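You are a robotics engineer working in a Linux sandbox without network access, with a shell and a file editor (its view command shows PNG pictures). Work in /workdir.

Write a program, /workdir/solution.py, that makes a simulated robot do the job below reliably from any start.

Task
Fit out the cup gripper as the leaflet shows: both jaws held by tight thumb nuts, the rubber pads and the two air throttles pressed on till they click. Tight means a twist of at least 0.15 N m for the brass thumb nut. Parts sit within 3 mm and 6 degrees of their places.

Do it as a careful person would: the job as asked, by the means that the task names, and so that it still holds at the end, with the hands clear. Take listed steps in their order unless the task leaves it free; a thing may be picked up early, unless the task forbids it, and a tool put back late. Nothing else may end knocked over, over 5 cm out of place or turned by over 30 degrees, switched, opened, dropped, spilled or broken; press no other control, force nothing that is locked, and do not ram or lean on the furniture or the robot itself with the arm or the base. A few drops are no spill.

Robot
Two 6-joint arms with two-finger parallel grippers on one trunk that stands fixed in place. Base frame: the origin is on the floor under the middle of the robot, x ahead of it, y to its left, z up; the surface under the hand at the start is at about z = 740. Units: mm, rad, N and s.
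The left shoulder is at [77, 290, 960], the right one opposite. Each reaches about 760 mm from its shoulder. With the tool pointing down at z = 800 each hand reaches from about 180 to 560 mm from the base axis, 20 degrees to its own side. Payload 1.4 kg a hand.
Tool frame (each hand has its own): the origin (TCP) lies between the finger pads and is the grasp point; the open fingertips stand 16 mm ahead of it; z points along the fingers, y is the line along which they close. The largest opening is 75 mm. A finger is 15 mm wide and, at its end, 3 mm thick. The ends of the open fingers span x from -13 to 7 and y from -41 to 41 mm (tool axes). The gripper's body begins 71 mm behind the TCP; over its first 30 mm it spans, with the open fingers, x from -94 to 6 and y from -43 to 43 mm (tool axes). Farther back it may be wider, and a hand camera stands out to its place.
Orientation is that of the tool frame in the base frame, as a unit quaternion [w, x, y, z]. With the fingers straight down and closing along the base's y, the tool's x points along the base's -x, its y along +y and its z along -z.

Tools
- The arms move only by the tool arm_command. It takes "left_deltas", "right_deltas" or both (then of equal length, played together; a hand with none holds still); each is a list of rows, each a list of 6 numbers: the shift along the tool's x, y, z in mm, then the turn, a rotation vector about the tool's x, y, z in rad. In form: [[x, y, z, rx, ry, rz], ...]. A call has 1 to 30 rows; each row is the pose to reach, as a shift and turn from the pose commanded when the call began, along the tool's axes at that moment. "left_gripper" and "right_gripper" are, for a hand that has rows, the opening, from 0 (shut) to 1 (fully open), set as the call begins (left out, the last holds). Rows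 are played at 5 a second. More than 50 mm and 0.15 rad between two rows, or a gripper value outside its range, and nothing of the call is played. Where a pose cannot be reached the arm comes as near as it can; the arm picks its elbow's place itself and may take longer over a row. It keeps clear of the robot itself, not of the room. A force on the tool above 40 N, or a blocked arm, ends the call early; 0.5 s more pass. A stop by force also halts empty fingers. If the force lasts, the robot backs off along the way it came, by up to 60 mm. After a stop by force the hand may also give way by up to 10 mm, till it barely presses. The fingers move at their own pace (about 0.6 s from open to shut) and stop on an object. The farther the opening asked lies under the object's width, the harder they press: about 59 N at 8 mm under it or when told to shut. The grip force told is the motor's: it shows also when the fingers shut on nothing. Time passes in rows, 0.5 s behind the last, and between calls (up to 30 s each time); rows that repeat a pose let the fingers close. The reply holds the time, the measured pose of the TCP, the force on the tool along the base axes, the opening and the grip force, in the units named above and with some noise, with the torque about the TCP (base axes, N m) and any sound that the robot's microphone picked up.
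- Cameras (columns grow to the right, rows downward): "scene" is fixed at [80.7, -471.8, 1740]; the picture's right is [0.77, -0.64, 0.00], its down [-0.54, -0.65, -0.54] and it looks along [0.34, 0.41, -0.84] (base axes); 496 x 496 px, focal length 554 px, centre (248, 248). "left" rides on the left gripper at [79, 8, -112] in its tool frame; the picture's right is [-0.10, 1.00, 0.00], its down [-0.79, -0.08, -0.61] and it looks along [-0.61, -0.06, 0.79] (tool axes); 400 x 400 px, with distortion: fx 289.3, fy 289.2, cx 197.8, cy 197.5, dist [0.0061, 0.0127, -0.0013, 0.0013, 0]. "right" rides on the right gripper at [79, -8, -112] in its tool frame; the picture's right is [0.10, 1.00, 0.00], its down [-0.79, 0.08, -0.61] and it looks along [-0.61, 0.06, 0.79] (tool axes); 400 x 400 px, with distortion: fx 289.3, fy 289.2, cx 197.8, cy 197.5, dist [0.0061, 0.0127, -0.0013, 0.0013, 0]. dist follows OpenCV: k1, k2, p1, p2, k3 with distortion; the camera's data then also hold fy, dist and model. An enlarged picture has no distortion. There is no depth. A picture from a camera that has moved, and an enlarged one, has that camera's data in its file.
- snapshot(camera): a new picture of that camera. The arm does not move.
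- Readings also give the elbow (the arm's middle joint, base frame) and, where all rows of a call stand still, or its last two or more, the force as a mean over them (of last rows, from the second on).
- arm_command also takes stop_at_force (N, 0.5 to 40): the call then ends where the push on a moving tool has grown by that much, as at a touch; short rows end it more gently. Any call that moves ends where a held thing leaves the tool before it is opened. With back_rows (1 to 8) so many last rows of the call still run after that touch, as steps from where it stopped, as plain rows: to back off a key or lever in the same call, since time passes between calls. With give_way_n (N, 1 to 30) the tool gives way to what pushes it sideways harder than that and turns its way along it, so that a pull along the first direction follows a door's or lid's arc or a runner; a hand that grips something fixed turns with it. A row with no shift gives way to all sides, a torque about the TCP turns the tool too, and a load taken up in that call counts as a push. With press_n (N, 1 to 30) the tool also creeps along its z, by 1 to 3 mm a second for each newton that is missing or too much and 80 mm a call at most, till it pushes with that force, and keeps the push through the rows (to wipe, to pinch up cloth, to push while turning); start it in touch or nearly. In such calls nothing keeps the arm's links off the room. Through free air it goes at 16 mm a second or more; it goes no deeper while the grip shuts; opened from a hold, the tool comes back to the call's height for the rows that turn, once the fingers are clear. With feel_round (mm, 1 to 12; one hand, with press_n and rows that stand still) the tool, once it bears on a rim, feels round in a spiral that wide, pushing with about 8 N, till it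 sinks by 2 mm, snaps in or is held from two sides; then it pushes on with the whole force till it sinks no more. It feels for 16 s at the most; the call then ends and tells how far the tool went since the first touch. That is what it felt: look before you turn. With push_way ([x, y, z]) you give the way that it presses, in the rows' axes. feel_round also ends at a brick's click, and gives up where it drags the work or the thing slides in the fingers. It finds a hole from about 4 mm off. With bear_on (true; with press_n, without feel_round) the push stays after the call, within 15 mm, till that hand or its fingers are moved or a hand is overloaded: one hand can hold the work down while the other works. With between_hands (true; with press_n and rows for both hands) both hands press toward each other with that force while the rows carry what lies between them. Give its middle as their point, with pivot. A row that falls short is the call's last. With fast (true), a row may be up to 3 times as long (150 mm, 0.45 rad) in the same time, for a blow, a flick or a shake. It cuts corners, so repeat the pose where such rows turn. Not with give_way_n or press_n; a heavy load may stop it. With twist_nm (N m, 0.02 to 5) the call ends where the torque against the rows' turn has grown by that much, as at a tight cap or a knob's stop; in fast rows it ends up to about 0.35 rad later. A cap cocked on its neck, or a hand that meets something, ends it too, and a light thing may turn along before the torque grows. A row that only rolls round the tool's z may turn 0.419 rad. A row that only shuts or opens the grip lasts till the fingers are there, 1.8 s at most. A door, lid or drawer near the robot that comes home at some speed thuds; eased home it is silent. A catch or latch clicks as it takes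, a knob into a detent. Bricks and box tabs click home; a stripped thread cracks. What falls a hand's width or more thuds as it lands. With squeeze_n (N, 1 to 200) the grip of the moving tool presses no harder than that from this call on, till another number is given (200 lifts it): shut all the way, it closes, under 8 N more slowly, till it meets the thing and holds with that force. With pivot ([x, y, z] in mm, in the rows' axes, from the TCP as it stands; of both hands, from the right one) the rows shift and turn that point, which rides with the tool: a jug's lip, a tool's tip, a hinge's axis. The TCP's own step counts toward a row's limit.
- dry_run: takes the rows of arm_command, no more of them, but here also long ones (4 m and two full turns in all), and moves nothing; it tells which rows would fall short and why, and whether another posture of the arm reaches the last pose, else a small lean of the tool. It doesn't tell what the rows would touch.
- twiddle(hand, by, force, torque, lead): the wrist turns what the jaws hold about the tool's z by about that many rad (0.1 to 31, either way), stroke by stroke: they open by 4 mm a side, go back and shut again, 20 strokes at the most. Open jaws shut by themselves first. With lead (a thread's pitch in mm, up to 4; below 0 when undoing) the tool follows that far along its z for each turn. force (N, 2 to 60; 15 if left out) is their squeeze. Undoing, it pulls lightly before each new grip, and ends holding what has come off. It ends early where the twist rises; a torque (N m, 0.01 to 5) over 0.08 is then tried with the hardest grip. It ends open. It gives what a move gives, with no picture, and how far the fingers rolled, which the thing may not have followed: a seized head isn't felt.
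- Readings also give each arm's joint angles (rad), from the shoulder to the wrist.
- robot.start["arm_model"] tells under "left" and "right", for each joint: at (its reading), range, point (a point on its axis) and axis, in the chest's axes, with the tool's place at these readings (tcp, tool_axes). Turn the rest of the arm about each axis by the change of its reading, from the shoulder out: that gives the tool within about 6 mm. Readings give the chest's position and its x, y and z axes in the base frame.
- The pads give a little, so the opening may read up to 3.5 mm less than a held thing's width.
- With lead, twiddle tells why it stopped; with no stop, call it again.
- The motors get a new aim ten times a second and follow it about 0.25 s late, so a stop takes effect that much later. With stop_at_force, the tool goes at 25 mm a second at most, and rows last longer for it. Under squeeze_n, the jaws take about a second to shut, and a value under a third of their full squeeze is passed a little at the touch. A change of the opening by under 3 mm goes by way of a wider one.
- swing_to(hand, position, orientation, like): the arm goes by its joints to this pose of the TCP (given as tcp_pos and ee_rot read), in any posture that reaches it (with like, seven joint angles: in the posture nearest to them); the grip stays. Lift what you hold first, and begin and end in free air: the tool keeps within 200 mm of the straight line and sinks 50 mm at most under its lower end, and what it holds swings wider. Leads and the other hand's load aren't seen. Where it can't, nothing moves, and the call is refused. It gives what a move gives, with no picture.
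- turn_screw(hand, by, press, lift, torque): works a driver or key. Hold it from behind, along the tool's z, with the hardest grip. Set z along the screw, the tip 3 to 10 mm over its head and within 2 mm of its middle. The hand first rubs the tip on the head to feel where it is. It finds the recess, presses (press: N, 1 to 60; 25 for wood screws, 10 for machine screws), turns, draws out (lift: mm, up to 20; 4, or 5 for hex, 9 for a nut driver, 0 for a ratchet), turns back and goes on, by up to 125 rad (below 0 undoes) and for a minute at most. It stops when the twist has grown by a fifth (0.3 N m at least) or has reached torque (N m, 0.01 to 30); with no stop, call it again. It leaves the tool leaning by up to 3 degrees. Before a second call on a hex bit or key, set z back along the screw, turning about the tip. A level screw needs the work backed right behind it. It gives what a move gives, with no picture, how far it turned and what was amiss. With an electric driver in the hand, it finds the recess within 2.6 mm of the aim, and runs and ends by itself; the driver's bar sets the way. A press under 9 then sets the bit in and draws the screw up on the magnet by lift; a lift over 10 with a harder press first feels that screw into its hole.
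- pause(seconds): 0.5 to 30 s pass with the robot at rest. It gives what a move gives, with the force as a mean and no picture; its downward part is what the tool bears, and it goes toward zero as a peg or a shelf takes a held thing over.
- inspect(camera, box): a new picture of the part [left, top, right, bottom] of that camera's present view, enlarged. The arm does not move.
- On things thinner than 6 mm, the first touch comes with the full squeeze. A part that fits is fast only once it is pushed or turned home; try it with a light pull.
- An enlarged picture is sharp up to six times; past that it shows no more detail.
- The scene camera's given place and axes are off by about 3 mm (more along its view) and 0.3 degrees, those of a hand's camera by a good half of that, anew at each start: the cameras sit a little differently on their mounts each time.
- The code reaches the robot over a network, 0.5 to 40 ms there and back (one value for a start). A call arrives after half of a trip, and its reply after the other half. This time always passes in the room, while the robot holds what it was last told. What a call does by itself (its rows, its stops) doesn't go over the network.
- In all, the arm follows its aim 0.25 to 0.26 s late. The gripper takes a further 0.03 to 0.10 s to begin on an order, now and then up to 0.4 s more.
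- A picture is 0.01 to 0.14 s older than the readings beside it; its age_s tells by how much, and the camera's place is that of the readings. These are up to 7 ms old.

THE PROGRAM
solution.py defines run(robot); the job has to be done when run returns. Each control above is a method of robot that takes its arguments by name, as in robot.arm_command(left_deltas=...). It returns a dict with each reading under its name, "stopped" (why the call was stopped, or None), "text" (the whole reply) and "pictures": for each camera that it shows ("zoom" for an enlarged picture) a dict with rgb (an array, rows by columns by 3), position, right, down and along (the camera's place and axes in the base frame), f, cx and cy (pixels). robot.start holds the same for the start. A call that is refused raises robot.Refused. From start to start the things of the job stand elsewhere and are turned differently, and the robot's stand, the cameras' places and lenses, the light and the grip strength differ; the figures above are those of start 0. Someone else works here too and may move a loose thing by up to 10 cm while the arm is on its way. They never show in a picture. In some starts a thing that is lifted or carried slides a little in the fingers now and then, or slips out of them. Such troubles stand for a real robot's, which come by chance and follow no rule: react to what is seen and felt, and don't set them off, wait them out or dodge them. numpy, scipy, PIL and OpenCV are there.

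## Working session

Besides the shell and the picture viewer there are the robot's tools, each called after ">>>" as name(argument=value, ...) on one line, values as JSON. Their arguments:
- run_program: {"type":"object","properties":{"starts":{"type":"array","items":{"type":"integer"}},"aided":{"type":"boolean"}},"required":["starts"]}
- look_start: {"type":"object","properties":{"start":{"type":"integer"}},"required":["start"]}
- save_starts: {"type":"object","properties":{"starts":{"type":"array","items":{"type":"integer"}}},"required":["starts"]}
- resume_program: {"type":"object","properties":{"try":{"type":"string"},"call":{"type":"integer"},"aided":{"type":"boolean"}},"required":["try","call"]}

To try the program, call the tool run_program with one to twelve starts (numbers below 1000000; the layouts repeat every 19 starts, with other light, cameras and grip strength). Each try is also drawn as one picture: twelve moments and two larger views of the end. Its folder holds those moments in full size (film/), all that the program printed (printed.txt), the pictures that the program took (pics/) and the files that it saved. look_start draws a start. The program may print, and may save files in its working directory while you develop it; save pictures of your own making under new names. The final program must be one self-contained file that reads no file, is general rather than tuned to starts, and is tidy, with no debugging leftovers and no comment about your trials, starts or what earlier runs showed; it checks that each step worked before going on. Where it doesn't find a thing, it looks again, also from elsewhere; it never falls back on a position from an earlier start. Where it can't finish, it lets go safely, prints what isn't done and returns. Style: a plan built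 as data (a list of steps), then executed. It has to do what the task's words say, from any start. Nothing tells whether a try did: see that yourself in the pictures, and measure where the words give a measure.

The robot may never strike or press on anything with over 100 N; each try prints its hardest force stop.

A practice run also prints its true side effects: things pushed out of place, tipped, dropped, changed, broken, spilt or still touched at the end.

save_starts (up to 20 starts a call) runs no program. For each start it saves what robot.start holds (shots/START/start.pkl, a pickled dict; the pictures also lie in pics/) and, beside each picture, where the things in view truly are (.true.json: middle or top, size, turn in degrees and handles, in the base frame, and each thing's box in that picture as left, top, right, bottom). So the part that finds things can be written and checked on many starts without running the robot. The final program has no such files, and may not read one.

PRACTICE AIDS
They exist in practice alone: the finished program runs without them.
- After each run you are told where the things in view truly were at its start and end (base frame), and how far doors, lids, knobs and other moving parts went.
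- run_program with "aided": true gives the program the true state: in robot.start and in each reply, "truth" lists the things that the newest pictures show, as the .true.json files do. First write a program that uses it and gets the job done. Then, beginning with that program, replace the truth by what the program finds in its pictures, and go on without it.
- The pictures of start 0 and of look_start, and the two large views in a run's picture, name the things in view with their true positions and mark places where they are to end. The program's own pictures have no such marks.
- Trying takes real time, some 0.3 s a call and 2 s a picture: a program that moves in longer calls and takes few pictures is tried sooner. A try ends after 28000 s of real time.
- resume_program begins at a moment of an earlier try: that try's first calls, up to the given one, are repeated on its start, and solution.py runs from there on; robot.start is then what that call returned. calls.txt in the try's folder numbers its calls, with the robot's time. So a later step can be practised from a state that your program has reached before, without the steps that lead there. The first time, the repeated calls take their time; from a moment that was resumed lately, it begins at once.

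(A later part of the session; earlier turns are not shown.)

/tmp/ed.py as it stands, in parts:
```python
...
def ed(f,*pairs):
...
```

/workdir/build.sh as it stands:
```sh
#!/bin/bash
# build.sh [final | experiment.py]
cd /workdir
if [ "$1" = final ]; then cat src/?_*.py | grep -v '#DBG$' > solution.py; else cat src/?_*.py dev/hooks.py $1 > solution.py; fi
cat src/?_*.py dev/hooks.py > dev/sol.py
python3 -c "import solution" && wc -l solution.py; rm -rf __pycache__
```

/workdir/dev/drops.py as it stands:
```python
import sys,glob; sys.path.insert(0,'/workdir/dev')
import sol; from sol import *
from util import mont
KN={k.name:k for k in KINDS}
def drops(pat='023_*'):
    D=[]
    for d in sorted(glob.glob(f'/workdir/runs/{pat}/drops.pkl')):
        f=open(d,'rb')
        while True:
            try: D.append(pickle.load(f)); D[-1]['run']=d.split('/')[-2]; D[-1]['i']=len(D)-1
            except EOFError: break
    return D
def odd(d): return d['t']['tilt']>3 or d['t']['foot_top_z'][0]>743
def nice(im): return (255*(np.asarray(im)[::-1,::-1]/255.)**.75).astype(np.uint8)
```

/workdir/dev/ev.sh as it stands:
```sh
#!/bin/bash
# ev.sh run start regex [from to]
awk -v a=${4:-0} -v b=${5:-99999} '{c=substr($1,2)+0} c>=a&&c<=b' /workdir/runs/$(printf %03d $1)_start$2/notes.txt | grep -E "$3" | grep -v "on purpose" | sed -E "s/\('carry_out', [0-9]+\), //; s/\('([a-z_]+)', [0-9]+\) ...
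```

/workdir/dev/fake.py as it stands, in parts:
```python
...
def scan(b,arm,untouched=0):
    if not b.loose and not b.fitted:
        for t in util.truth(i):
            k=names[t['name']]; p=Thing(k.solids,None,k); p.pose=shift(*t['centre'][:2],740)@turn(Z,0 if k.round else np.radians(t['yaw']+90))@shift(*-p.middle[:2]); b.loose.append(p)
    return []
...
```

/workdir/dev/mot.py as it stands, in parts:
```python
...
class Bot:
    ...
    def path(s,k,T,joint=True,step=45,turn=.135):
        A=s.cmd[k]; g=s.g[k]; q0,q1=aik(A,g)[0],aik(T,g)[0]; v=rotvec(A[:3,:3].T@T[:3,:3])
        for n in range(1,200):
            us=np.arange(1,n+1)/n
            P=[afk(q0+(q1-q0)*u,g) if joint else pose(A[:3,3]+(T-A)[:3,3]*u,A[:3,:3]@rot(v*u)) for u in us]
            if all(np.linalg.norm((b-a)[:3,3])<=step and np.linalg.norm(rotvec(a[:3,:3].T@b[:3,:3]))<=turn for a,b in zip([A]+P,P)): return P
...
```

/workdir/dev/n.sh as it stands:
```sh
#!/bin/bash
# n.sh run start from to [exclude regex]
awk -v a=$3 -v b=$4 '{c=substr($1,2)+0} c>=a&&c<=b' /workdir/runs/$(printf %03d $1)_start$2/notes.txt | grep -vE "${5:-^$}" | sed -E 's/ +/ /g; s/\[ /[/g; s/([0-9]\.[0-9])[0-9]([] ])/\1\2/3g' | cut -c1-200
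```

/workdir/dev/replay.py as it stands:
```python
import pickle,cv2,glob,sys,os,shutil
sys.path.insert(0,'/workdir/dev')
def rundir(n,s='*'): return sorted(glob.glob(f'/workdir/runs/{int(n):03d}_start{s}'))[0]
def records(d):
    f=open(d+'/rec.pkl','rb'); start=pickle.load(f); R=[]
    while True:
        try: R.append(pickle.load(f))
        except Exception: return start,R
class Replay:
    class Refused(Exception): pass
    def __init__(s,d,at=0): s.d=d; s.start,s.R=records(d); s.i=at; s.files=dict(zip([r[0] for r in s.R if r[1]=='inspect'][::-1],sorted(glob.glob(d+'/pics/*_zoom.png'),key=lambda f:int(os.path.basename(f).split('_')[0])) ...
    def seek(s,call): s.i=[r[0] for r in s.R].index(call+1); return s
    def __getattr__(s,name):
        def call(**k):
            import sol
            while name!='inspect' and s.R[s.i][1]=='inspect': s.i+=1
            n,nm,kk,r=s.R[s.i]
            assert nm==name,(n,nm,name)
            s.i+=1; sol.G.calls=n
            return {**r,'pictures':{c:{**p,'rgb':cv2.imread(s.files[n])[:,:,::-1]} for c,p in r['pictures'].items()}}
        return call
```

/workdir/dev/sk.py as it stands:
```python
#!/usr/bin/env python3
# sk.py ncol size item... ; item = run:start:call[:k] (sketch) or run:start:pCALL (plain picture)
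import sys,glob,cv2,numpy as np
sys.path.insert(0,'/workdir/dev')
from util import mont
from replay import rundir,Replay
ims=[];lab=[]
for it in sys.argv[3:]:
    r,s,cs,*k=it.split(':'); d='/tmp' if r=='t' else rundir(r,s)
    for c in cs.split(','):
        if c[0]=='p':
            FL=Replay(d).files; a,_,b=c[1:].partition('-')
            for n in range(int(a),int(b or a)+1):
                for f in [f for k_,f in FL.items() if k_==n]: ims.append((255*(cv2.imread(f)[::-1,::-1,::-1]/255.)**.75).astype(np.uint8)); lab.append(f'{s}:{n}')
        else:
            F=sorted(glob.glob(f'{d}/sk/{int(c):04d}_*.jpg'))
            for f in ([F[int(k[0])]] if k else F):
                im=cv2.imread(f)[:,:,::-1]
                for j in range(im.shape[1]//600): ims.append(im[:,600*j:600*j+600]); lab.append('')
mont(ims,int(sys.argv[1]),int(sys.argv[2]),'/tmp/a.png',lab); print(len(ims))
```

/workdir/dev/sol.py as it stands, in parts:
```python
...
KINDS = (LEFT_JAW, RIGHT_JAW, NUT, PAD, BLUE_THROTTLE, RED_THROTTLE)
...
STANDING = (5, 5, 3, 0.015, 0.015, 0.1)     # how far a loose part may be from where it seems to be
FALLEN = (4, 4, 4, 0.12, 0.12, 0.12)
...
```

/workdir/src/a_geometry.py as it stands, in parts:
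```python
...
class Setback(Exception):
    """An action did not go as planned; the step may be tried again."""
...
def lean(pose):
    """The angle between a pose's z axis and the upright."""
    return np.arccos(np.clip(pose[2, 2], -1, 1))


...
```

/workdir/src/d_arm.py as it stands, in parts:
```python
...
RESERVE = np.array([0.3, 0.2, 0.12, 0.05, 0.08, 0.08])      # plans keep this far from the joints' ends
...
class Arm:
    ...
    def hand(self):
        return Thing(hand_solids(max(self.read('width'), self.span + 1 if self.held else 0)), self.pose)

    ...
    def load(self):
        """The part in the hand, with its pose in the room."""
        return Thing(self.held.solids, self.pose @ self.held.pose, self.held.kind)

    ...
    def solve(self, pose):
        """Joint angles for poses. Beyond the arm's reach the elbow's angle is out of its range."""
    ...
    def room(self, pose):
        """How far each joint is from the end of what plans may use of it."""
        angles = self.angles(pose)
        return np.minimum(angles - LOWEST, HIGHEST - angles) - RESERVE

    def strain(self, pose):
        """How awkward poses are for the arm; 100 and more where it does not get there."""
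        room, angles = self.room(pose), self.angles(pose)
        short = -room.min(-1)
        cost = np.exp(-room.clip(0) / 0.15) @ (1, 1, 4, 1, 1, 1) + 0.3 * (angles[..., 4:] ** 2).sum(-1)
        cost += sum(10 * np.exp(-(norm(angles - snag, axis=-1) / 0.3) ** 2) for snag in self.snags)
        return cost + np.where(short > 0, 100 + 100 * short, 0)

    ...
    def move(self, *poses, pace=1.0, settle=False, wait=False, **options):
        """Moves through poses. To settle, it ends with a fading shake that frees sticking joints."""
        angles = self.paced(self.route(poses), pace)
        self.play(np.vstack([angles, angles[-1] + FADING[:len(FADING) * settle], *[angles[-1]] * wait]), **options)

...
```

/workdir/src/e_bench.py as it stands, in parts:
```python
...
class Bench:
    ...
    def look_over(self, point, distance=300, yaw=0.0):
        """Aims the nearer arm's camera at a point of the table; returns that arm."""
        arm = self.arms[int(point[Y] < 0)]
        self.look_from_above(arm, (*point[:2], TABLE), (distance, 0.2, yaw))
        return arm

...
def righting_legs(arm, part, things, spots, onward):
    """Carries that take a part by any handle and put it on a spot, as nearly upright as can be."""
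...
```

View /tmp/a.png

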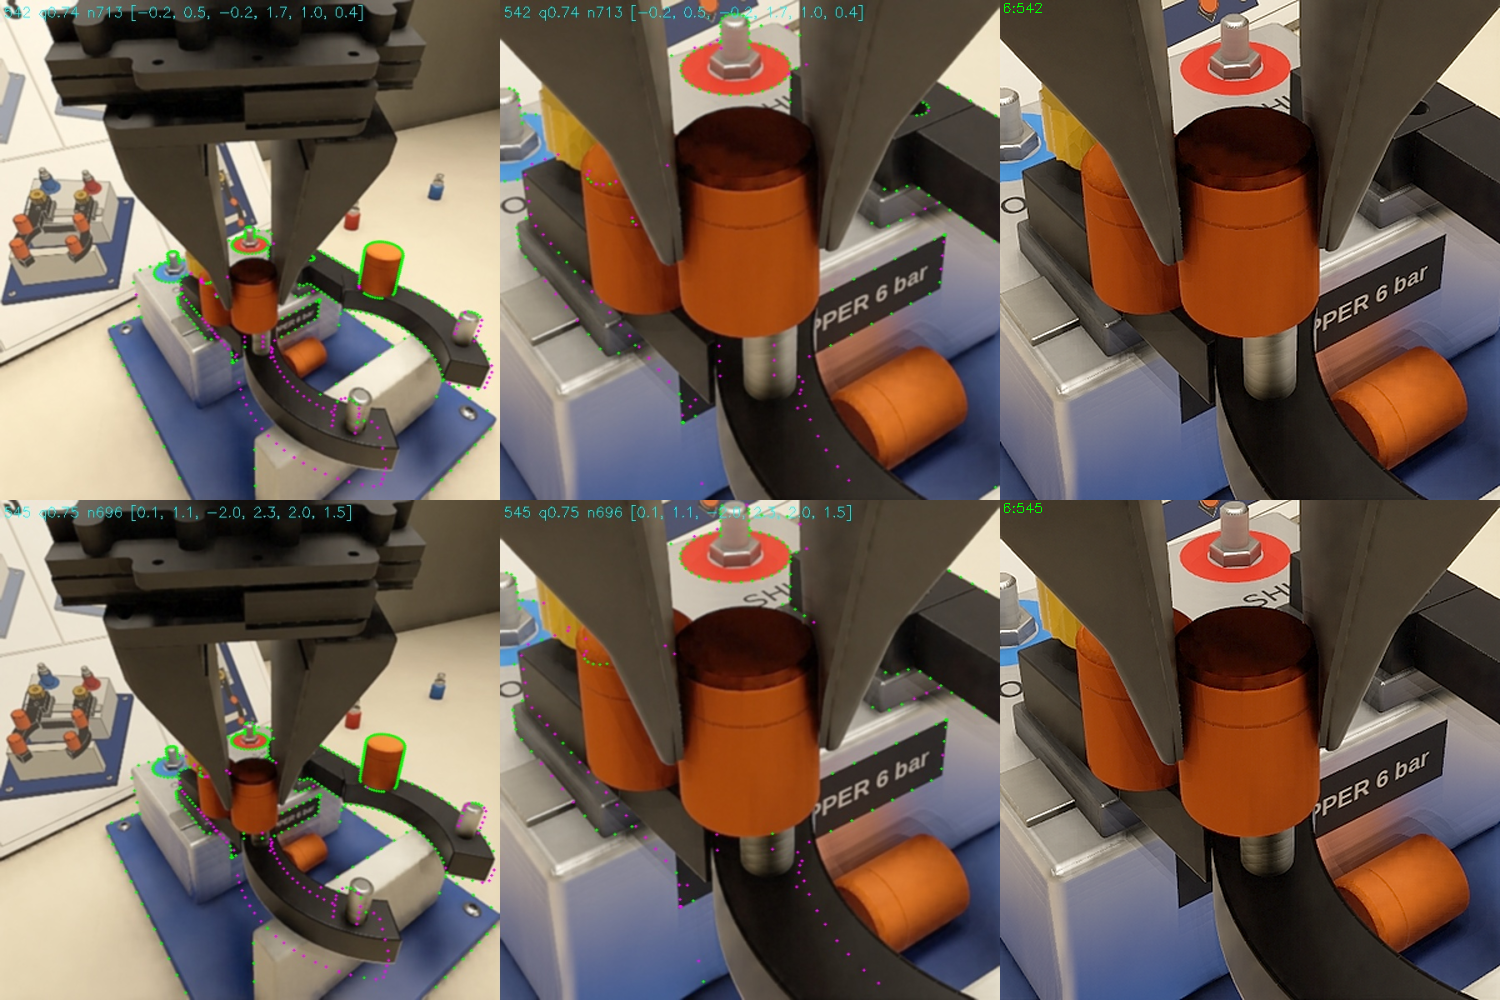

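```bash
cd /workdir && cat dev/ed.py && python3 - <<'E'
import sys; sys.path.insert(0,'dev')
from ed import ed
ed('e', """        self.loose = []
        self.last_seen""", """        self.loose = []                     # the parts that lie about
        self.stranded = []                  # those of them that no hand got at
        self.last_seen""",
"""    @property
    def missing(self):
        \"\"\"The kinds of which more parts are still to be fitted than are known to lie about.\"\"\"
        needed = [step.kind for step in self.plan if step.name not in self.fitted]
        return [kind for kind in KINDS if needed.count(kind) > sum(part.kind is kind for part in self.loose)]
""", """    @property
    def missing(self):
        \"\"\"The kinds of which more parts are still to be fitted than are known to be at hand.\"\"\"
        needed = [step.kind for step in self.plan if step.name not in self.fitted]
        return [kind for kind in KINDS if needed.count(kind) > len(self.at_hand(kind))]

    def at_hand(self, kind):
        return [part for part in self.loose if part.kind is kind and part not in self.stranded]
""",
"""            known = [part for part in self.loose if part.kind is kind]
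            if known:
""", """            if known := self.at_hand(kind):
""",
"""                self.scan(self.look_over(*lookouts.pop(0)))
""", """                self.scan(self.look_over(*lookouts.pop(0)))
            else:
                self.stranded = []
""",
"""            legs = [leg for arm in bench.arms for leg in righting_legs(arm, part, things, spots, onward)]
    return""", """            legs = [leg for arm in bench.arms for leg in righting_legs(arm, part, things, spots, onward)]
    if all(leg.cost >= 100 for leg in legs):
        bench.stranded.append(part)
    return""")
E
./build.sh && timeout 900 python3 dev/fake.py 5 | tail -5; dev/n.sh 26 10 462 480 'search' | cut -c1-190; dev/ev.sh 26 6 'SETBACK|found red|leg|DROP|gripped|pick' 1110 1260 | head -50
```

```text
import sys
def ed(f,*pairs):
    import glob
    p=glob.glob(f'/workdir/src/{f}_*.py')[0] if len(f)==1 else f
    s=open(p).read()
    for a,b in zip(pairs[::2],pairs[1::2]):
        assert s.count(a)==1,(f,s.count(a),a)
        s=s.replace(a,b)
    open(p,'w').write(s)
1727 solution.py
begin left jaw 37; begin right jaw 61; begin left thumb nut 92; near 195; begin right thumb nut 201; near 308; begin right inner pad 314; begin right outer pad 341; begin left inner pad 363; begin left outer pad 385; begin blue throttle 407; begin red throttle 456; end 482; The cup gripper is fitted out.
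ok 332 calls 490 s 110 pictures
[464 1499s] leg thumb nut [220.99 8.93 234.2 9.4] 8.931 right tilt 0.788 at [0. 0. 12.6] 21.4 from [487.7 -405.0 740.0] -0.581 0.0 to [580.6 59.6 819.7 ] 1.066 0.0 True
[466 1505s] pick 0 miss [-1.78 1.71 -23.7] part [486.2 -405.6 741.0 0.0 -0. -0.5]
[468 1509s] pick 1 miss [0.13 -0.14 1.5] part [485.4 -405.8 741.7 0. -0. -0.5]
[469 1510s] gripped 21.1 52.1
[471 1511s] held 0.821 0.821 [0.03 0.01 0.0 0. 0.2 0. ]
[474 1516s] bearings 0.8 209 [-0.01 1.02 1.7] [-0.7 -1.1 3.3]
[474 1516s] held 0.603 0.623 [0.52 0.22 -0.1 -0.5 3.1 0.3]
[474 1516s] sight [-1.76 -2.57 21.0 0.1 7.0 -7.4] F [0.8 -0.5 1.5]
[475 1518s] trouble stopped in row 6 (right hand): the force on the tool passed its limit at 40 N (the readings are from after the stop); the commanded pose is now the measured one None [0.1
[475 1518s] SETBACK stopped in row 6 (right hand): the force on the tool passed its limit at 40 N (the readings are from after the stop); the commanded pose is now the measured one [('carry_
[1111 1858s] pick 2 miss [-1.39 0.32 0.56] part [671 -152 750 0.38 1.95 1.88]
[1112 1859s] gripped 34 56
[1122 1874s] found red throttle [432 -183 745] 3.01 lean 1.62
[1125 1878s] leg red throttle [118 12] 12 right tilt 1.0 at [0. 0. 18] 17 from [430 -200 749] -2.05 1.62 to [640 5.67 802 ] 1.08 0.0 True
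[1127 1882s] pick 0 miss [-6.69 -2.7 -39] part [429 -201 749 -1.17 1.23 1.08]
[1129 1886s] pick 1 miss [-15 -5.83 -19] part [428 -201 749 -1.13 1.29 1.15]
[1131 1889s] pick 2 miss [-8.57 -6.96 -28] part [429 -202 749 -1.09 1.36 1.21]
[1133 1893s] pick 3 miss [-3.4 -9.46 -39] part [430 -203 748 -1.11 1.32 1.17]
[1135 1897s] gripped 0.0 43
[1135 1897s] SETBACK the fingers did not close on the red throttle [press_on bring fetch pick]
[1147 1917s] leg red throttle [119 13] 13 right tilt 1.0 at [0. 0. 18] 17 from [430 -200 749] -2.58 1.61 to [640 5.67 802 ] 1.08 0.0 True
[1149 1921s] pick 0 miss [-9.14 -5.29 -37] part [429 -201 749 -1.08 1.36 1.21]
[1151 1924s] pick 1 miss [-7.6 -9.09 -33] part [429 -203 749 -1.06 1.38 1.23]
[1153 1928s] pick 2 miss [-6.72 -10 -36] part [429 -203 748 -1.1 1.33 1.18]
[1155 1931s] pick 3 miss [-11 -9.91 -28] part [429 -203 749 -1.01 1.44 1.29]
[1157 1937s] gripped 0.0 43
[1157 1937s] SETBACK the fingers did not close on the red throttle [press_on bring fetch pick]
[1169 1958s] leg red throttle [120 12] 12 right tilt 1.0 at [0. 0. 18] 17 from [430 -201 749] -0.66 1.61 to [640 5.67 802 ] 1.08 0.0 True
[1171 1962s] pick 0 miss [-0.98 -2.07 -25] part [429 -201 749 -1.2 1.18 1.05]
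[1173 1966s] pick 1 miss [-0.96 -4.97 -3.73] part [436 -201 748 -1.14 1.21 1.13]
[1175 1969s] pick 2 miss [6.81 -4.54 -10] part [436 -203 748 -1.17 1.18 1.07]
[1177 1972s] pick 3 miss [0.43 -3.73 -3.71] part [436 -203 749 -1.22 1.17 1.02]
[1179 1977s] gripped 0.3 44
[1179 1977s] SETBACK the fingers did not close on the red throttle [press_on bring fetch pick]
[1199 2010s] found red throttle [498 -195 743] 3.00 lean 1.63
[1206 2015s] leg red throttle [5.12 5.57 6.12 6.17] 5.12 right tilt 1.04 at [0. 0. 14] 17 from [496 -213 749] 3.00 1.62 to [378 148 740] 2.61 0.10 False
[1210 2024s] leg red throttle [5.12 5.57 6.12 6.17] 5.12 right tilt 1.04 at [0. 0. 14] 17 from [496 -213 749] 3.00 1.62 to [378 148 740] 2.61 0.10 False
[1213 2035s] pick 0 miss [2.18 -4.56 -24] part [494 -213 750 -0.36 -2.15 -2.12]
[1215 2038s] pick 1 miss [-1.69 -1.61 -2.9 ] part [495 -214 749 -0.28 -2.2 -2.17]
[1217 2042s] pick 2 miss [-0.64 -0.33 -6.12] part [495 -214 751 0.27 2.39 2.01]
[1219 2046s] pick 3 miss [-2.31 4.03 -15] part [506 -213 753 -0.42 -2.39 -1.91]
[1221 2052s] gripped 0.1 44
[1221 2052s] SETBACK the fingers did not close on the red throttle [press_on bring fetch pick]
[1235 2074s] leg red throttle [5.95 6.26 6.28 6.58] 5.94 right tilt 1.15 at [0. 0. 14] 17 from [518 -214 749] 3.01 1.61 to [378 196 741] 3.13 0.20 False
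[1238 2084s] leg red throttle [5.95 6.26 6.28 6.58] 5.94 right tilt 1.15 at [0. 0. 14] 17 from [518 -214 749] 3.01 1.61 to [378 196 741] 3.13 0.20 False
[1241 2094s] pick 0 miss [4.72 -7.61 -24] part [517 -215 750 -0.55 -2.13 -1.99]
[1243 2099s] pick 1 miss [-1.2 -2.12 -3.06] part [517 -216 751 -0.62 -2.11 -1.91]
[1245 2103s] pick 2 miss [3.72 1.73 -4.22] part [519 -215 751 -0.79 -1.98 -1.79]
[1247 2107s] pick 3 miss [5.49 2.33 -1.08] part [519 -215 750 -0.73 -1.87 -1.9 ]
[1249 2111s] gripped 16 56
[1260 2133s] found red throttle [374 192 760] -0.01 lean 0.01
```

```bash
cd /workdir && python3 dev/sk.py 4 380 26:10:p473-474 26:10:p476-486; python3 dev/drops.py 2>/dev/null | awk '{print}' | cut -c1-150 | grep -iE "thr|nut|pad" | head -70
```

```text
3
```

View /tmp/a.png

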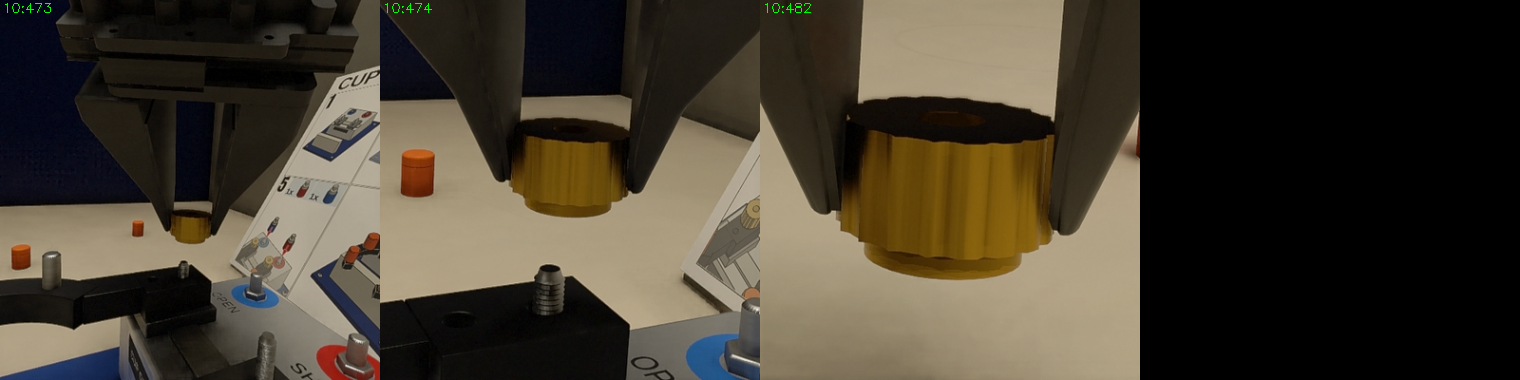

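```bash
cd /workdir && grep -E "^\[475 " runs/026_start10/notes.txt | head -1 | cut -c170-500; python3 - <<'E'
import pickle,numpy as np
np.set_printoptions(precision=2,suppress=True,linewidth=200)
f=open('runs/026_start10/rec.pkl','rb'); pickle.load(f)
while True:
    n,name,k,r=pickle.load(f)
    if n in (472,475,476):
        print(n,name,{a:(np.array(b) if 'deltas' in a else b) for a,b in k.items()} if n==475 else ''); print(r['text'][:1100])
    if n>476: break
E
cat dev/drops.py | head -20
```

```text
easured one None [0.1 0.6 0.4] [ 0.5   1.09  0.    0.85  0.49  1.16 -0.37]
472 arm_command 
clock: 1516.4
left_tcp_pos: [305.0, 445.6, 963.6]
left_ee_rot: [0.07, -0.257, 0.963, 0.041]
left_force: [1.3, -0.4, 0.3]
left_torque: [-0.01, 0.03, 0.01]
left_width: 75.2
left_grasp_force: 0.0
left_joint angles: [-0.511, 0.073, 0.0, 1.799, 1.114, 1.614, 0.007]
left_elbow: [91.6, 319.4, 1220.6]
right_tcp_pos: [584.2, 43.1, 863.1]
right_ee_rot: [0.326, -0.448, 0.805, 0.21]
right_force: [0.8, -0.5, 1.5]
right_torque: [-0.03, 0.07, 0.02]
right_width: 20.8
right_grasp_force: 52.2
right_joint angles: [0.499, 1.075, 0.0, 0.81, 0.548, 1.166, -0.365]
right_elbow: [280.9, -178.0, 1087.8]
right joints allow a turn about the tool's z of: [2.443, -1.571]
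chest position: [-0.0, 0.0, 960.0]
chest axes: [[1.0, 0.0, 0.0], [0.0, 1.0, 0.0], [0.0, 0.0, 1.0]]
475 arm_command {'right_deltas': array([[ 1.11, -0.03,  1.16, -0.  , -0.  , -0.  ],
       [ 4.49, -0.1 ,  4.7 , -0.  , -0.  , -0.  ],
       [ 5.64, -0.13,  5.9 , -0.  , -0.  , -0.  ],
       [ 8.28,  3.41,  9.21, -0.01,  0.01,  0.  ],
       [ 3.46, -3.05,  3.12,  0.01, -0.01, -0.01],
       [ 7.41,  2.24,  8.12, -0.01,  0.  ,  0.  ],
       [ 4.22, -2.03,  4.09,  0.  , -0.01, -0.01],
       [ 6.74,  1.35,  7.3 , -0.01,  0.  ,  0.  ],
       [ 4.77, -1.29,  4.8 ,  0.  , -0.01, -0.01],
       [ 6.29,  0.75,  6.74, -0.  , -0.  , -0.  ],
       [ 5.19, -0.73,  5.34,  0.  , -0.  , -0.  ],
       [ 5.64, -0.13,  5.9 , -0.  , -0.  , -0.  ]]), 'right_gripper': 0.0}
clock: 1518.5
left_tcp_pos: [305.1, 445.6, 963.5]
left_ee_rot: [0.07, -0.256, 0.963, 0.041]
left_force: [-0.6, -0.6, -0.3]
left_torque: [0.03, 0.02, -0.01]
left_width: 75.2
left_grasp_force: 0.1
left_joint angles: [-0.511, 0.073, 0.0, 1.799, 1.112, 1.614, 0.005]
left_elbow: [91.6, 319.4, 1220.6]
right_tcp_pos: [584.1, 44.4, 848.5]
right_ee_rot: [0.328, -0.45, 0.803, 0.213]
right_force: [0.1, 0.6, 0.4]
right_torque: [0.02, -0.11, -0.03]
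right_width: 20.7
right_grasp_force: 52.0
right_joint angles: [0.499, 1.087, 0.0, 0.848, 0.494, 1.161, -0.368]
right_elbow: [282.2, -178.6, 1082.9]
right joints allow a turn about the tool's z of: [2.443, -1.571]
chest position: [-0.1, 0.0, 960.0]
chest axes: [[1.0, 0.0, 0.0001], [0.0, 1.0, 0.0], [-0.0001, 0.0, 1.0]]
stops so far: 1, the hardest at 40 N
stopped in row 6 (right hand): the force on the tool passed its limit at 40 N (the readings are from after the stop); the commanded pose is now the measured one
476 arm_command 
clock: 1519.2
left_tcp_pos: [305.1, 445.6, 963.5]
left_ee_rot: [0.07, -0.256, 0.963, 0.041]
left_force: [0.6, -0.6, 0.5]
left_mean force: [-0.09, -0.12, -0.07]
left_torque: [-0.03, 0.01, 0.03]
left_width: 75.2
left_grasp_force: 0.0
left_joint angles: [-0.511, 0.073, 0.0, 1.799, 1.112, 1.614, 0.007]
left_elbow: [91.6, 319.4, 1220.6]
right_tcp_pos: [584.0, 44.5, 848.5]
right_ee_rot: [0.328, -0.45, 0.803, 0.213]
right_force: [0.7, 0.9, -0.4]
right_mean force: [0.11, 0.06, 0.6]
right_torque: [0.03, -0.03, -0.01]
right_width: 20.7
right_grasp_force: 51.8
right_joint angles: [0.499, 1.087, 0.0, 0.848, 0.496, 1.161, -0.368]
right_elbow: [282.2, -178.6, 1082.9]
left joints allow a turn about the tool's z of: [2.094, -2.094]
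chest position: [-0.0, 0.0, 960.0]
chest axes: [[1.0, 0.0, 0.0], [0.0, 1.0, 0.0], [0.0, 0.0, 1.0]]
stops so far: 1, the hardest at 40 N
import sys,glob; sys.path.insert(0,'/workdir/dev')
import sol; from sol import *
from util import mont
KN={k.name:k for k in KINDS}
def drops(pat='023_*'):
    D=[]
    for d in sorted(glob.glob(f'/workdir/runs/{pat}/drops.pkl')):
        f=open(d,'rb')
        while True:
            try: D.append(pickle.load(f)); D[-1]['run']=d.split('/')[-2]; D[-1]['i']=len(D)-1
            except EOFError: break
    return D
def odd(d): return d['t']['tilt']>3 or d['t']['foot_top_z'][0]>743
def nice(im): return (255*(np.asarray(im)[::-1,::-1]/255.)**.75).astype(np.uint8)
```

```bash
cd /workdir && grep -h DROP runs/026_*/notes.txt | grep -E "throttle|nut" | grep -oE "\], -?[0-9.]+, [0-9]+\)" | awk '{print $3}' | sort -n | uniq -c | tr '\n' ' '; python3 - <<'E'
import sys; sys.path.insert(0,'dev')
from ed import ed
ed('c', """        leeway = spread or (STANDING if lean(option.pose) < 0.1 else FALLEN)
        found = (search if insist else match)(views, [option], screens, leeway, reach)
""", """        leeway = spread or (STANDING if lean(option.pose) < 0.1 else FALLEN)
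        found = (search if insist else match)(views, [option], screens, leeway, reach)
""")
E
```

```text
     36 0)       1 10)       1 32)       8 90) 
```

```bash
cd /workdir && python3 - <<'E'
import sys; sys.path.insert(0,'dev')
from ed import ed
ed('f', """        if np.abs(miss).max() < 1.6:
            break
        arm.move(part.pose @ leg.grip, pace=0.35, settle=True)
""", """        if np.abs(miss).max() < 1.6:
            break
        if arm.strain(part.pose @ leg.grip) > OUT_OF_REACH:
            arm.snags.append(arm.solve(arm.aim))
            raise Setback(f'the {kind.name} is out of reach from this side')
        arm.move(part.pose @ leg.grip, pace=0.35, settle=True)
""",
"""inv(arm.held.pose)) > 108:""", """inv(arm.held.pose)) > OUT_OF_REACH:""",
"""arm.held.kind.entry + 4)""", """arm.held.kind.entry + 6)""")
ed('d', """FULL_OPENING = 75.0
""", """FULL_OPENING = 75.0
OUT_OF_REACH = 108.0                        # the strain at which the reserve is used up too
""")
E
grep -h "pick" runs/022_*/notes.txt | wc -l; ./build.sh
```

```text
285
1731 solution.py
```

```bash
cd /workdir && python3 - <<'E'
import sys; sys.path.insert(0,'dev')
from ed import ed
ed('f', "if arm.strain(part.pose @ leg.grip) > OUT_OF_REACH:", "if not arm.reaches(part.pose @ leg.grip):",
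"if arm.strain(seat @ inv(arm.held.pose)) > OUT_OF_REACH:", "if not arm.reaches(seat @ inv(arm.held.pose)):")
ed('d', """OUT_OF_REACH = 108.0                        # the strain at which the reserve is used up too
""", "", """    def strain(self, pose):""", """    def reaches(self, pose):
        return (self.room(pose) > -RESERVE).all()

    def strain(self, pose):""")
E
./build.sh && timeout 900 python3 dev/fake.py 3 | tail -3
```

```text
1733 solution.py
begin left jaw 38; begin right jaw 94; begin left thumb nut 150; near 260; begin right thumb nut 266; near 385; begin right inner pad 392; begin right outer pad 419; begin left inner pad 442; begin left outer pad 466; begin blue throttle 490; begin red throttle 540; end 566; The cup gripper is fitted out.
ok 380 calls 574 s 118 pictures
```

>>> run_program(starts=[1,22,27,37,43,44,45,46,47,48,49,50], aided=true)

```text
start 1: the program ran to its end; ended at 729 s after 500 calls; force stops 0; side effects: none; picture: runs/027_start1/film.png
truly, at the start (base frame, mm): left gripper jaw middle [367.0, -23.0, 755.0], turned -131.0 degrees; right gripper jaw middle [350.0, 128.0, 755.0], turned -175.0 degrees; brass thumb nut middle [557.0, -77.0, 747.0], turned 163.0 degrees; brass thumb nut middle [464.0, -162.0, 747.0], turned 153.0 degrees; rubber grip pad middle [482.0, 351.0, 752.0], turned 4.0 degrees; rubber grip pad middle [555.0, 205.0, 752.0], turned -83.0 degrees; rubber grip pad middle [507.0, 287.0, 752.0], turned -52.0 degrees; rubber grip pad middle [601.0, 230.0, 752.0], turned 147.0 degrees; blue air throttle middle [493.0, -254.0, 757.0], turned 172.0 degrees; red air throttle middle [692.0, -177.0, 757.0], turned 103.0 degrees
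truly, at the end (base frame, mm): left gripper jaw middle [528.0, 109.0, 821.0], turned -90.0 degrees; right gripper jaw middle [529.0, 32.0, 821.0], turned -90.0 degrees; brass thumb nut middle [588.0, 103.0, 827.0], turned -158.0 degrees; brass thumb nut middle [588.0, 37.0, 827.0], turned -166.0 degrees; rubber grip pad middle [473.0, 109.0, 833.0], turned 0.0 degrees; rubber grip pad middle [524.0, 28.0, 833.0], turned -105.0 degrees; rubber grip pad middle [524.0, 112.0, 833.0], turned -71.0 degrees; rubber grip pad middle [474.0, 32.0, 833.0], turned 130.0 degrees; blue air throttle middle [640.0, 103.0, 820.0], turned -124.0 degrees; red air throttle middle [640.0, 37.0, 820.0], turned 134.0 degrees
Setback: stopped in row 14 (right hand): the held thing left the tool; the commanded pose is now the measured one
The cup gripper is fitted out.

start 22: the program ran to its end; ended at 927 s after 591 calls; force stops 0; side effects: none; picture: runs/027_start22/film.png
truly, at the start (base frame, mm): left gripper jaw middle [513.0, -176.0, 755.0], turned 85.0 degrees; right gripper jaw middle [619.0, 181.0, 755.0], turned 117.0 degrees; brass thumb nut middle [533.0, -298.0, 747.0], turned 63.0 degrees; brass thumb nut middle [449.0, -249.0, 747.0], turned 172.0 degrees; rubber grip pad middle [375.0, 396.0, 752.0], turned 160.0 degrees; rubber grip pad middle [430.0, 326.0, 752.0], turned 67.0 degrees; rubber grip pad middle [566.0, 367.0, 752.0], turned 28.0 degrees; rubber grip pad middle [690.0, 311.0, 752.0], turned 67.0 degrees; blue air throttle middle [485.0, -374.0, 757.0], turned 99.0 degrees; red air throttle middle [765.0, -229.0, 757.0], turned 17.0 degrees
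truly, at the end (base frame, mm): left gripper jaw middle [579.0, 59.0, 821.0], turned -90.0 degrees; right gripper jaw middle [578.0, -19.0, 821.0], turned -90.0 degrees; brass thumb nut middle [638.0, -13.0, 827.0], turned 106.0 degrees; brass thumb nut middle [638.0, 53.0, 827.0], turned -138.0 degrees; rubber grip pad middle [524.0, 59.0, 833.0], turned 133.0 degrees; rubber grip pad middle [574.0, 63.0, 833.0], turned 45.0 degrees; rubber grip pad middle [523.0, -19.0, 833.0], turned -3.0 degrees; rubber grip pad middle [574.0, -22.0, 833.0], turned 35.0 degrees; blue air throttle middle [690.0, 53.0, 820.0], turned 154.0 degrees; red air throttle middle [690.0, -13.0, 820.0], turned 35.0 degrees
The cup gripper is fitted out.

start 27: the program ran to its end; ended at 791 s after 532 calls; force stops 0; side effects: none; picture: runs/027_start27/film.png
truly, at the start (base frame, mm): left gripper jaw middle [397.0, -128.0, 755.0], turned -62.0 degrees; right gripper jaw middle [567.0, 137.0, 755.0], turned -83.0 degrees; brass thumb nut middle [483.0, -226.0, 747.0], turned -29.0 degrees; brass thumb nut middle [528.0, -287.0, 747.0], turned -61.0 degrees; rubber grip pad middle [488.0, 297.0, 752.0], turned 77.0 degrees; rubber grip pad middle [438.0, 143.0, 752.0], turned -150.0 degrees; rubber grip pad middle [657.0, 322.0, 752.0], turned -72.0 degrees; rubber grip pad middle [436.0, 258.0, 752.0], turned 17.0 degrees; blue air throttle middle [617.0, -195.0, 757.0], turned 33.0 degrees; red air throttle middle [574.0, -322.0, 757.0], turned 90.0 degrees
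truly, at the end (base frame, mm): left gripper jaw middle [529.0, 58.0, 821.0], turned -90.0 degrees; right gripper jaw middle [528.0, -18.0, 821.0], turned -90.0 degrees; brass thumb nut middle [588.0, 53.0, 827.0], turned 7.0 degrees; brass thumb nut middle [588.0, -13.0, 827.0], turned -28.0 degrees; rubber grip pad middle [524.0, 62.0, 833.0], turned 52.0 degrees; rubber grip pad middle [524.0, -22.0, 833.0], turned -135.0 degrees; rubber grip pad middle [474.0, 59.0, 833.0], turned -99.0 degrees; rubber grip pad middle [473.0, -19.0, 833.0], turned -5.0 degrees; blue air throttle middle [640.0, 53.0, 820.0], turned 81.0 degrees; red air throttle middle [640.0, -13.0, 820.0], turned 119.0 degrees
The cup gripper is fitted out.

start 37: the program ran to its end; ended at 897 s after 593 calls; force stops 1, the hardest at 40 N; side effects: none; picture: runs/027_start37/film.png
truly, at the start (base frame, mm): left gripper jaw middle [447.0, -158.0, 755.0], turned 153.0 degrees; right gripper jaw middle [453.0, 125.0, 755.0], turned -55.0 degrees; brass thumb nut middle [358.0, -253.0, 747.0], turned 9.0 degrees; rubber grip pad middle [427.0, 383.0, 752.0], turned 132.0 degrees; rubber grip pad middle [337.0, 251.0, 752.0], turned -169.0 degrees; rubber grip pad middle [622.0, 331.0, 752.0], turned 117.0 degrees; rubber grip pad middle [476.0, 271.0, 752.0], turned -85.0 degrees; blue air throttle middle [585.0, -324.0, 757.0], turned 4.0 degrees; red air throttle middle [525.0, -388.0, 757.0], turned 141.0 degrees
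truly, at the end (base frame, mm): left gripper jaw middle [528.0, 58.0, 821.0], turned -90.0 degrees; right gripper jaw middle [529.0, -21.0, 821.0], turned -87.0 degrees; brass thumb nut middle [588.0, -13.0, 827.0], turned 103.0 degrees; brass thumb nut middle [588.0, 53.0, 827.0], turned -99.0 degrees; rubber grip pad middle [473.0, 58.0, 833.0], turned 94.0 degrees; rubber grip pad middle [524.0, 62.0, 833.0], turned -161.0 degrees; rubber grip pad middle [474.0, -24.0, 833.0], turned 87.0 degrees; rubber grip pad middle [525.0, -25.0, 833.0], turned -107.0 degrees; blue air throttle middle [640.0, 53.0, 820.0], turned 47.0 degrees; red air throttle middle [640.0, -13.0, 820.0], turned 165.0 degrees
Setback: stopped in row 3 (right hand): the force on the tool passed its limit at 40 N (the readings are from after the stop); the commanded pose is now the measured one
The cup gripper is fitted out.

start 43: the program ran to its end; ended at 864 s after 565 calls; force stops 0; side effects: none; picture: runs/027_start43/film.png
truly, at the start (base frame, mm): left gripper jaw middle [429.0, -68.0, 755.0], turned -160.0 degrees; right gripper jaw middle [343.0, 197.0, 755.0], turned 28.0 degrees; brass thumb nut middle [439.0, -204.0, 747.0], turned -23.0 degrees; brass thumb nut middle [440.0, -312.0, 747.0], turned -23.0 degrees; rubber grip pad middle [481.0, 288.0, 752.0], turned -14.0 degrees; rubber grip pad middle [433.0, 209.0, 752.0], turned 39.0 degrees; rubber grip pad middle [602.0, 286.0, 752.0], turned 4.0 degrees; rubber grip pad middle [525.0, 270.0, 752.0], turned -128.0 degrees; blue air throttle middle [506.0, -280.0, 757.0], turned -76.0 degrees; red air throttle middle [556.0, -167.0, 757.0], turned 122.0 degrees
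truly, at the end (base frame, mm): left gripper jaw middle [529.0, 61.0, 821.0], turned -93.0 degrees; right gripper jaw middle [528.0, -19.0, 821.0], turned -90.0 degrees; brass thumb nut middle [588.0, 53.0, 827.0], turned 43.0 degrees; brass thumb nut middle [588.0, -13.0, 827.0], turned 65.0 degrees; rubber grip pad middle [474.0, 64.0, 833.0], turned -24.0 degrees; rubber grip pad middle [524.0, -22.0, 833.0], turned 26.0 degrees; rubber grip pad middle [525.0, 65.0, 833.0], turned -27.0 degrees; rubber grip pad middle [473.0, -19.0, 833.0], turned -151.0 degrees; blue air throttle middle [640.0, 53.0, 820.0], turned -26.0 degrees; red air throttle middle [640.0, -13.0, 820.0], turned 136.0 degrees
The cup gripper is fitted out.

start 44: the program ran to its end; ended at 775 s after 513 calls; force stops 0; side effects: none; picture: runs/027_start44/film.png
truly, at the start (base frame, mm): left gripper jaw middle [393.0, -169.0, 755.0], turned -177.0 degrees; right gripper jaw middle [575.0, 172.0, 755.0], turned -153.0 degrees; brass thumb nut middle [534.0, -200.0, 747.0], turned -85.0 degrees; brass thumb nut middle [493.0, -324.0, 747.0], turned -125.0 degrees; rubber grip pad middle [477.0, 240.0, 752.0], turned -131.0 degrees; rubber grip pad middle [504.0, 330.0, 752.0], turned 22.0 degrees; rubber grip pad middle [453.0, 314.0, 752.0], turned -119.0 degrees; rubber grip pad middle [576.0, 272.0, 752.0], turned 97.0 degrees; blue air throttle middle [682.0, -360.0, 757.0], turned -76.0 degrees; red air throttle middle [687.0, -194.0, 757.0], turned -144.0 degrees
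truly, at the end (base frame, mm): left gripper jaw middle [529.0, 61.0, 821.0], turned -93.0 degrees; right gripper jaw middle [529.0, -19.0, 821.0], turned -90.0 degrees; brass thumb nut middle [588.0, 53.0, 827.0], turned 118.0 degrees; brass thumb nut middle [588.0, -13.0, 827.0], turned -88.0 degrees; rubber grip pad middle [524.0, -23.0, 833.0], turned -147.0 degrees; rubber grip pad middle [474.0, 65.0, 833.0], turned 17.0 degrees; rubber grip pad middle [525.0, 65.0, 833.0], turned -146.0 degrees; rubber grip pad middle [474.0, -19.0, 833.0], turned 77.0 degrees; blue air throttle middle [640.0, 53.0, 820.0], turned -29.0 degrees; red air throttle middle [640.0, -13.0, 820.0], turned -109.0 degrees
The cup gripper is fitted out.

start 45: the program ran to its end; ended at 1315 s after 865 calls; force stops 0; side effects: none; picture: runs/027_start45/film.png
truly, at the start (base frame, mm): left gripper jaw middle [379.0, -99.0, 755.0], turned 125.0 degrees; right gripper jaw middle [412.0, 112.0, 755.0], turned 35.0 degrees; brass thumb nut middle [450.0, -263.0, 747.0], turned 46.0 degrees; brass thumb nut middle [509.0, -217.0, 747.0], turned -19.0 degrees; rubber grip pad middle [469.0, 343.0, 752.0], turned 88.0 degrees; rubber grip pad middle [462.0, 294.0, 752.0], turned 74.0 degrees; rubber grip pad middle [668.0, 257.0, 752.0], turned 10.0 degrees; rubber grip pad middle [537.0, 201.0, 752.0], turned 62.0 degrees; blue air throttle middle [713.0, -301.0, 757.0], turned -40.0 degrees; red air throttle middle [551.0, -186.0, 757.0], turned -128.0 degrees
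truly, at the end (base frame, mm): left gripper jaw middle [529.0, 9.0, 821.0], turned -90.0 degrees; right gripper jaw middle [528.0, -69.0, 821.0], turned -89.0 degrees; brass thumb nut middle [588.0, -63.0, 827.0], turned 87.0 degrees; brass thumb nut middle [588.0, 3.0, 827.0], turned -7.0 degrees; rubber grip pad middle [473.0, 9.0, 833.0], turned 64.0 degrees; rubber grip pad middle [524.0, 13.0, 833.0], turned 41.0 degrees; rubber grip pad middle [473.0, -70.0, 833.0], turned -28.0 degrees; rubber grip pad middle [524.0, -73.0, 833.0], turned 34.0 degrees; blue air throttle middle [640.0, 3.0, 820.0], turned -26.0 degrees; red air throttle middle [640.0, -63.0, 820.0], turned -112.0 degrees
Setback: stopped in row 7 (right hand): the held thing left the tool; the commanded pose is now the measured one
Setback: the cup gripper does not show as it should
Setback: the thumb nut does not get tight
Setback: the cup gripper does not show as it should
Setback: the blue throttle has slid too far in the fingers
The cup gripper is fitted out.

start 46: the program ran to its end; ended at 815 s after 573 calls; force stops 4, the hardest at 41 N; side effects: none; picture: runs/027_start46/film.png
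truly, at the start (base frame, mm): left gripper jaw middle [397.0, -128.0, 755.0], turned -62.0 degrees; right gripper jaw middle [567.0, 137.0, 755.0], turned -83.0 degrees; brass thumb nut middle [483.0, -226.0, 747.0], turned -29.0 degrees; brass thumb nut middle [528.0, -287.0, 747.0], turned -61.0 degrees; rubber grip pad middle [438.0, 143.0, 752.0], turned -150.0 degrees; rubber grip pad middle [657.0, 322.0, 752.0], turned -72.0 degrees; rubber grip pad middle [436.0, 258.0, 752.0], turned 17.0 degrees; blue air throttle middle [617.0, -195.0, 757.0], turned 33.0 degrees; red air throttle middle [574.0, -322.0, 757.0], turned 90.0 degrees
truly, at the end (base frame, mm): left gripper jaw middle [529.0, 59.0, 821.0], turned -89.0 degrees; right gripper jaw middle [529.0, -19.0, 821.0], turned -89.0 degrees; brass thumb nut middle [588.0, 53.0, 827.0], turned -11.0 degrees; brass thumb nut middle [588.0, -13.0, 827.0], turned -30.0 degrees; rubber grip pad middle [524.0, 62.0, 833.0], turned 55.0 degrees; rubber grip pad middle [524.0, -23.0, 833.0], turned -134.0 degrees; rubber grip pad middle [474.0, 58.0, 833.0], turned -95.0 degrees; rubber grip pad middle [474.0, -20.0, 833.0], turned -4.0 degrees; blue air throttle middle [640.0, 53.0, 820.0], turned 86.0 degrees; red air throttle middle [640.0, -13.0, 820.0], turned 121.0 degrees
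Setback: the thumb nut does not go on
Setback: stopped in row 5 (right hand): the force on the tool passed its limit at 40 N (the readings are from after the stop); the commanded pose is now the measured one
Setback: stopped in row 4 (right hand): the force on the tool passed its limit at 40 N (the readings are from after the stop); the commanded pose is now the measured one
Setback: stopped in row 4 (right hand): the force on the tool passed its limit at 40 N (the readings are from after the stop); the commanded pose is now the measured one
Setback: stopped in row 4 (right hand): the force on the tool passed its limit at 41 N (the readings are from after the stop); the commanded pose is now the measured one
Setback: stopped in row 5 (right hand): the held thing left the tool; the commanded pose is now the measured one
The cup gripper is fitted out.

start 47: the program ran to its end; ended at 935 s after 626 calls; force stops 0; side effects: none; picture: runs/027_start47/film.png
truly, at the start (base frame, mm): left gripper jaw middle [376.0, -93.0, 755.0], turned 167.0 degrees; right gripper jaw middle [495.0, 145.0, 755.0], turned 19.0 degrees; brass thumb nut middle [505.0, -126.0, 747.0], turned 154.0 degrees; brass thumb nut middle [501.0, -258.0, 747.0], turned 130.0 degrees; rubber grip pad middle [553.0, 325.0, 752.0], turned 124.0 degrees; rubber grip pad middle [413.0, 75.0, 752.0], turned -65.0 degrees; rubber grip pad middle [438.0, 248.0, 752.0], turned 120.0 degrees; rubber grip pad middle [701.0, 175.0, 752.0], turned -76.0 degrees; blue air throttle middle [424.0, -308.0, 757.0], turned -124.0 degrees; red air throttle middle [626.0, -211.0, 757.0], turned -173.0 degrees
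truly, at the end (base frame, mm): left gripper jaw middle [529.0, 9.0, 821.0], turned -90.0 degrees; right gripper jaw middle [529.0, -71.0, 821.0], turned -87.0 degrees; brass thumb nut middle [588.0, 3.0, 827.0], turned 100.0 degrees; brass thumb nut middle [588.0, -63.0, 827.0], turned 164.0 degrees; rubber grip pad middle [474.0, 9.0, 833.0], turned 102.0 degrees; rubber grip pad middle [525.0, -75.0, 833.0], turned -70.0 degrees; rubber grip pad middle [524.0, 13.0, 833.0], turned 103.0 degrees; rubber grip pad middle [474.0, -74.0, 833.0], turned -99.0 degrees; blue air throttle middle [640.0, 3.0, 820.0], turned -57.0 degrees; red air throttle middle [640.0, -63.0, 820.0], turned -150.0 degrees
Setback: the right jaw is not where it was put
Setback: the rubber pad is not where it was put
The cup gripper is fitted out.

start 48: the program ran to its end; ended at 723 s after 491 calls; force stops 0; side effects: none; picture: runs/027_start48/film.png
truly, at the start (base frame, mm): left gripper jaw middle [527.0, -132.0, 755.0], turned 82.0 degrees; right gripper jaw middle [300.0, 117.0, 755.0], turned 6.0 degrees; brass thumb nut middle [321.0, -297.0, 747.0], turned 175.0 degrees; brass thumb nut middle [486.0, -409.0, 747.0], turned -75.0 degrees; rubber grip pad middle [292.0, 316.0, 752.0], turned -140.0 degrees; rubber grip pad middle [491.0, 294.0, 752.0], turned -26.0 degrees; rubber grip pad middle [448.0, 242.0, 752.0], turned -101.0 degrees; blue air throttle middle [744.0, -271.0, 757.0], turned -57.0 degrees; red air throttle middle [454.0, -266.0, 757.0], turned -125.0 degrees
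truly, at the end (base frame, mm): left gripper jaw middle [529.0, 59.0, 821.0], turned -90.0 degrees; right gripper jaw middle [528.0, -19.0, 821.0], turned -90.0 degrees; brass thumb nut middle [588.0, -13.0, 827.0], turned -20.0 degrees; rubber grip pad middle [474.0, 59.0, 833.0], turned 115.0 degrees; blue air throttle middle [640.0, 53.0, 820.0], turned 3.0 degrees; red air throttle middle [640.0, -13.0, 820.0], turned -139.0 degrees
The cup gripper is fitted out.

start 49: the program ran to its end; ended at 761 s after 533 calls; force stops 0; side effects: none; picture: runs/027_start49/film.png
truly, at the start (base frame, mm): left gripper jaw middle [388.0, -186.0, 755.0], turned -100.0 degrees; right gripper jaw middle [338.0, 22.0, 755.0], turned 58.0 degrees; brass thumb nut middle [335.0, -281.0, 747.0], turned 2.0 degrees; brass thumb nut middle [406.0, -295.0, 747.0], turned 146.0 degrees; rubber grip pad middle [411.0, 308.0, 752.0], turned -9.0 degrees; rubber grip pad middle [473.0, 263.0, 752.0], turned 125.0 degrees; rubber grip pad middle [516.0, 350.0, 752.0], turned 140.0 degrees; rubber grip pad middle [483.0, 183.0, 752.0], turned 173.0 degrees; blue air throttle middle [543.0, -363.0, 757.0], turned 174.0 degrees; red air throttle middle [647.0, -253.0, 757.0], turned -123.0 degrees
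truly, at the end (base frame, mm): left gripper jaw middle [529.0, 10.0, 821.0], turned -92.0 degrees; right gripper jaw middle [529.0, -69.0, 821.0], turned -89.0 degrees; brass thumb nut middle [588.0, -63.0, 827.0], turned 35.0 degrees; brass thumb nut middle [588.0, 3.0, 827.0], turned -136.0 degrees; rubber grip pad middle [525.0, 14.0, 833.0], turned -39.0 degrees; rubber grip pad middle [473.0, -71.0, 833.0], turned 94.0 degrees; rubber grip pad middle [474.0, 12.0, 833.0], turned 114.0 degrees; rubber grip pad middle [524.0, -73.0, 833.0], turned 150.0 degrees; blue air throttle middle [640.0, 3.0, 820.0], turned -129.0 degrees; red air throttle middle [640.0, -63.0, 820.0], turned -94.0 degrees
The cup gripper is fitted out.

start 50: the program ran to its end; ended at 824 s after 546 calls; force stops 0; side effects: none; picture: runs/027_start50/film.png
truly, at the start (base frame, mm): left gripper jaw middle [370.0, -51.0, 755.0], turned 9.0 degrees; right gripper jaw middle [493.0, 235.0, 755.0], turned 8.0 degrees; brass thumb nut middle [454.0, -159.0, 747.0], turned -48.0 degrees; brass thumb nut middle [549.0, -196.0, 747.0], turned 53.0 degrees; rubber grip pad middle [399.0, 311.0, 752.0], turned -138.0 degrees; rubber grip pad middle [541.0, 366.0, 752.0], turned 118.0 degrees; rubber grip pad middle [706.0, 430.0, 752.0], turned 33.0 degrees; rubber grip pad middle [575.0, 243.0, 752.0], turned -127.0 degrees; blue air throttle middle [465.0, -253.0, 757.0], turned -5.0 degrees; red air throttle middle [556.0, -155.0, 757.0], turned -101.0 degrees
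truly, at the end (base frame, mm): left gripper jaw middle [529.0, 109.0, 821.0], turned -90.0 degrees; right gripper jaw middle [529.0, 32.0, 821.0], turned -90.0 degrees; brass thumb nut middle [588.0, 103.0, 827.0], turned 6.0 degrees; brass thumb nut middle [588.0, 37.0, 827.0], turned 33.0 degrees; rubber grip pad middle [474.0, 32.0, 833.0], turned -154.0 degrees; rubber grip pad middle [524.0, 113.0, 833.0], turned 87.0 degrees; rubber grip pad middle [473.0, 109.0, 834.0], turned 1.0 degrees; rubber grip pad middle [524.0, 28.0, 833.0], turned -152.0 degrees; blue air throttle middle [640.0, 103.0, 820.0], turned 52.0 degrees; red air throttle middle [640.0, 37.0, 820.0], turned -87.0 degrees
Setback: stopped in row 1 (right hand): the held thing left the tool; the commanded pose is now the measured one
The cup gripper is fitted out.
```

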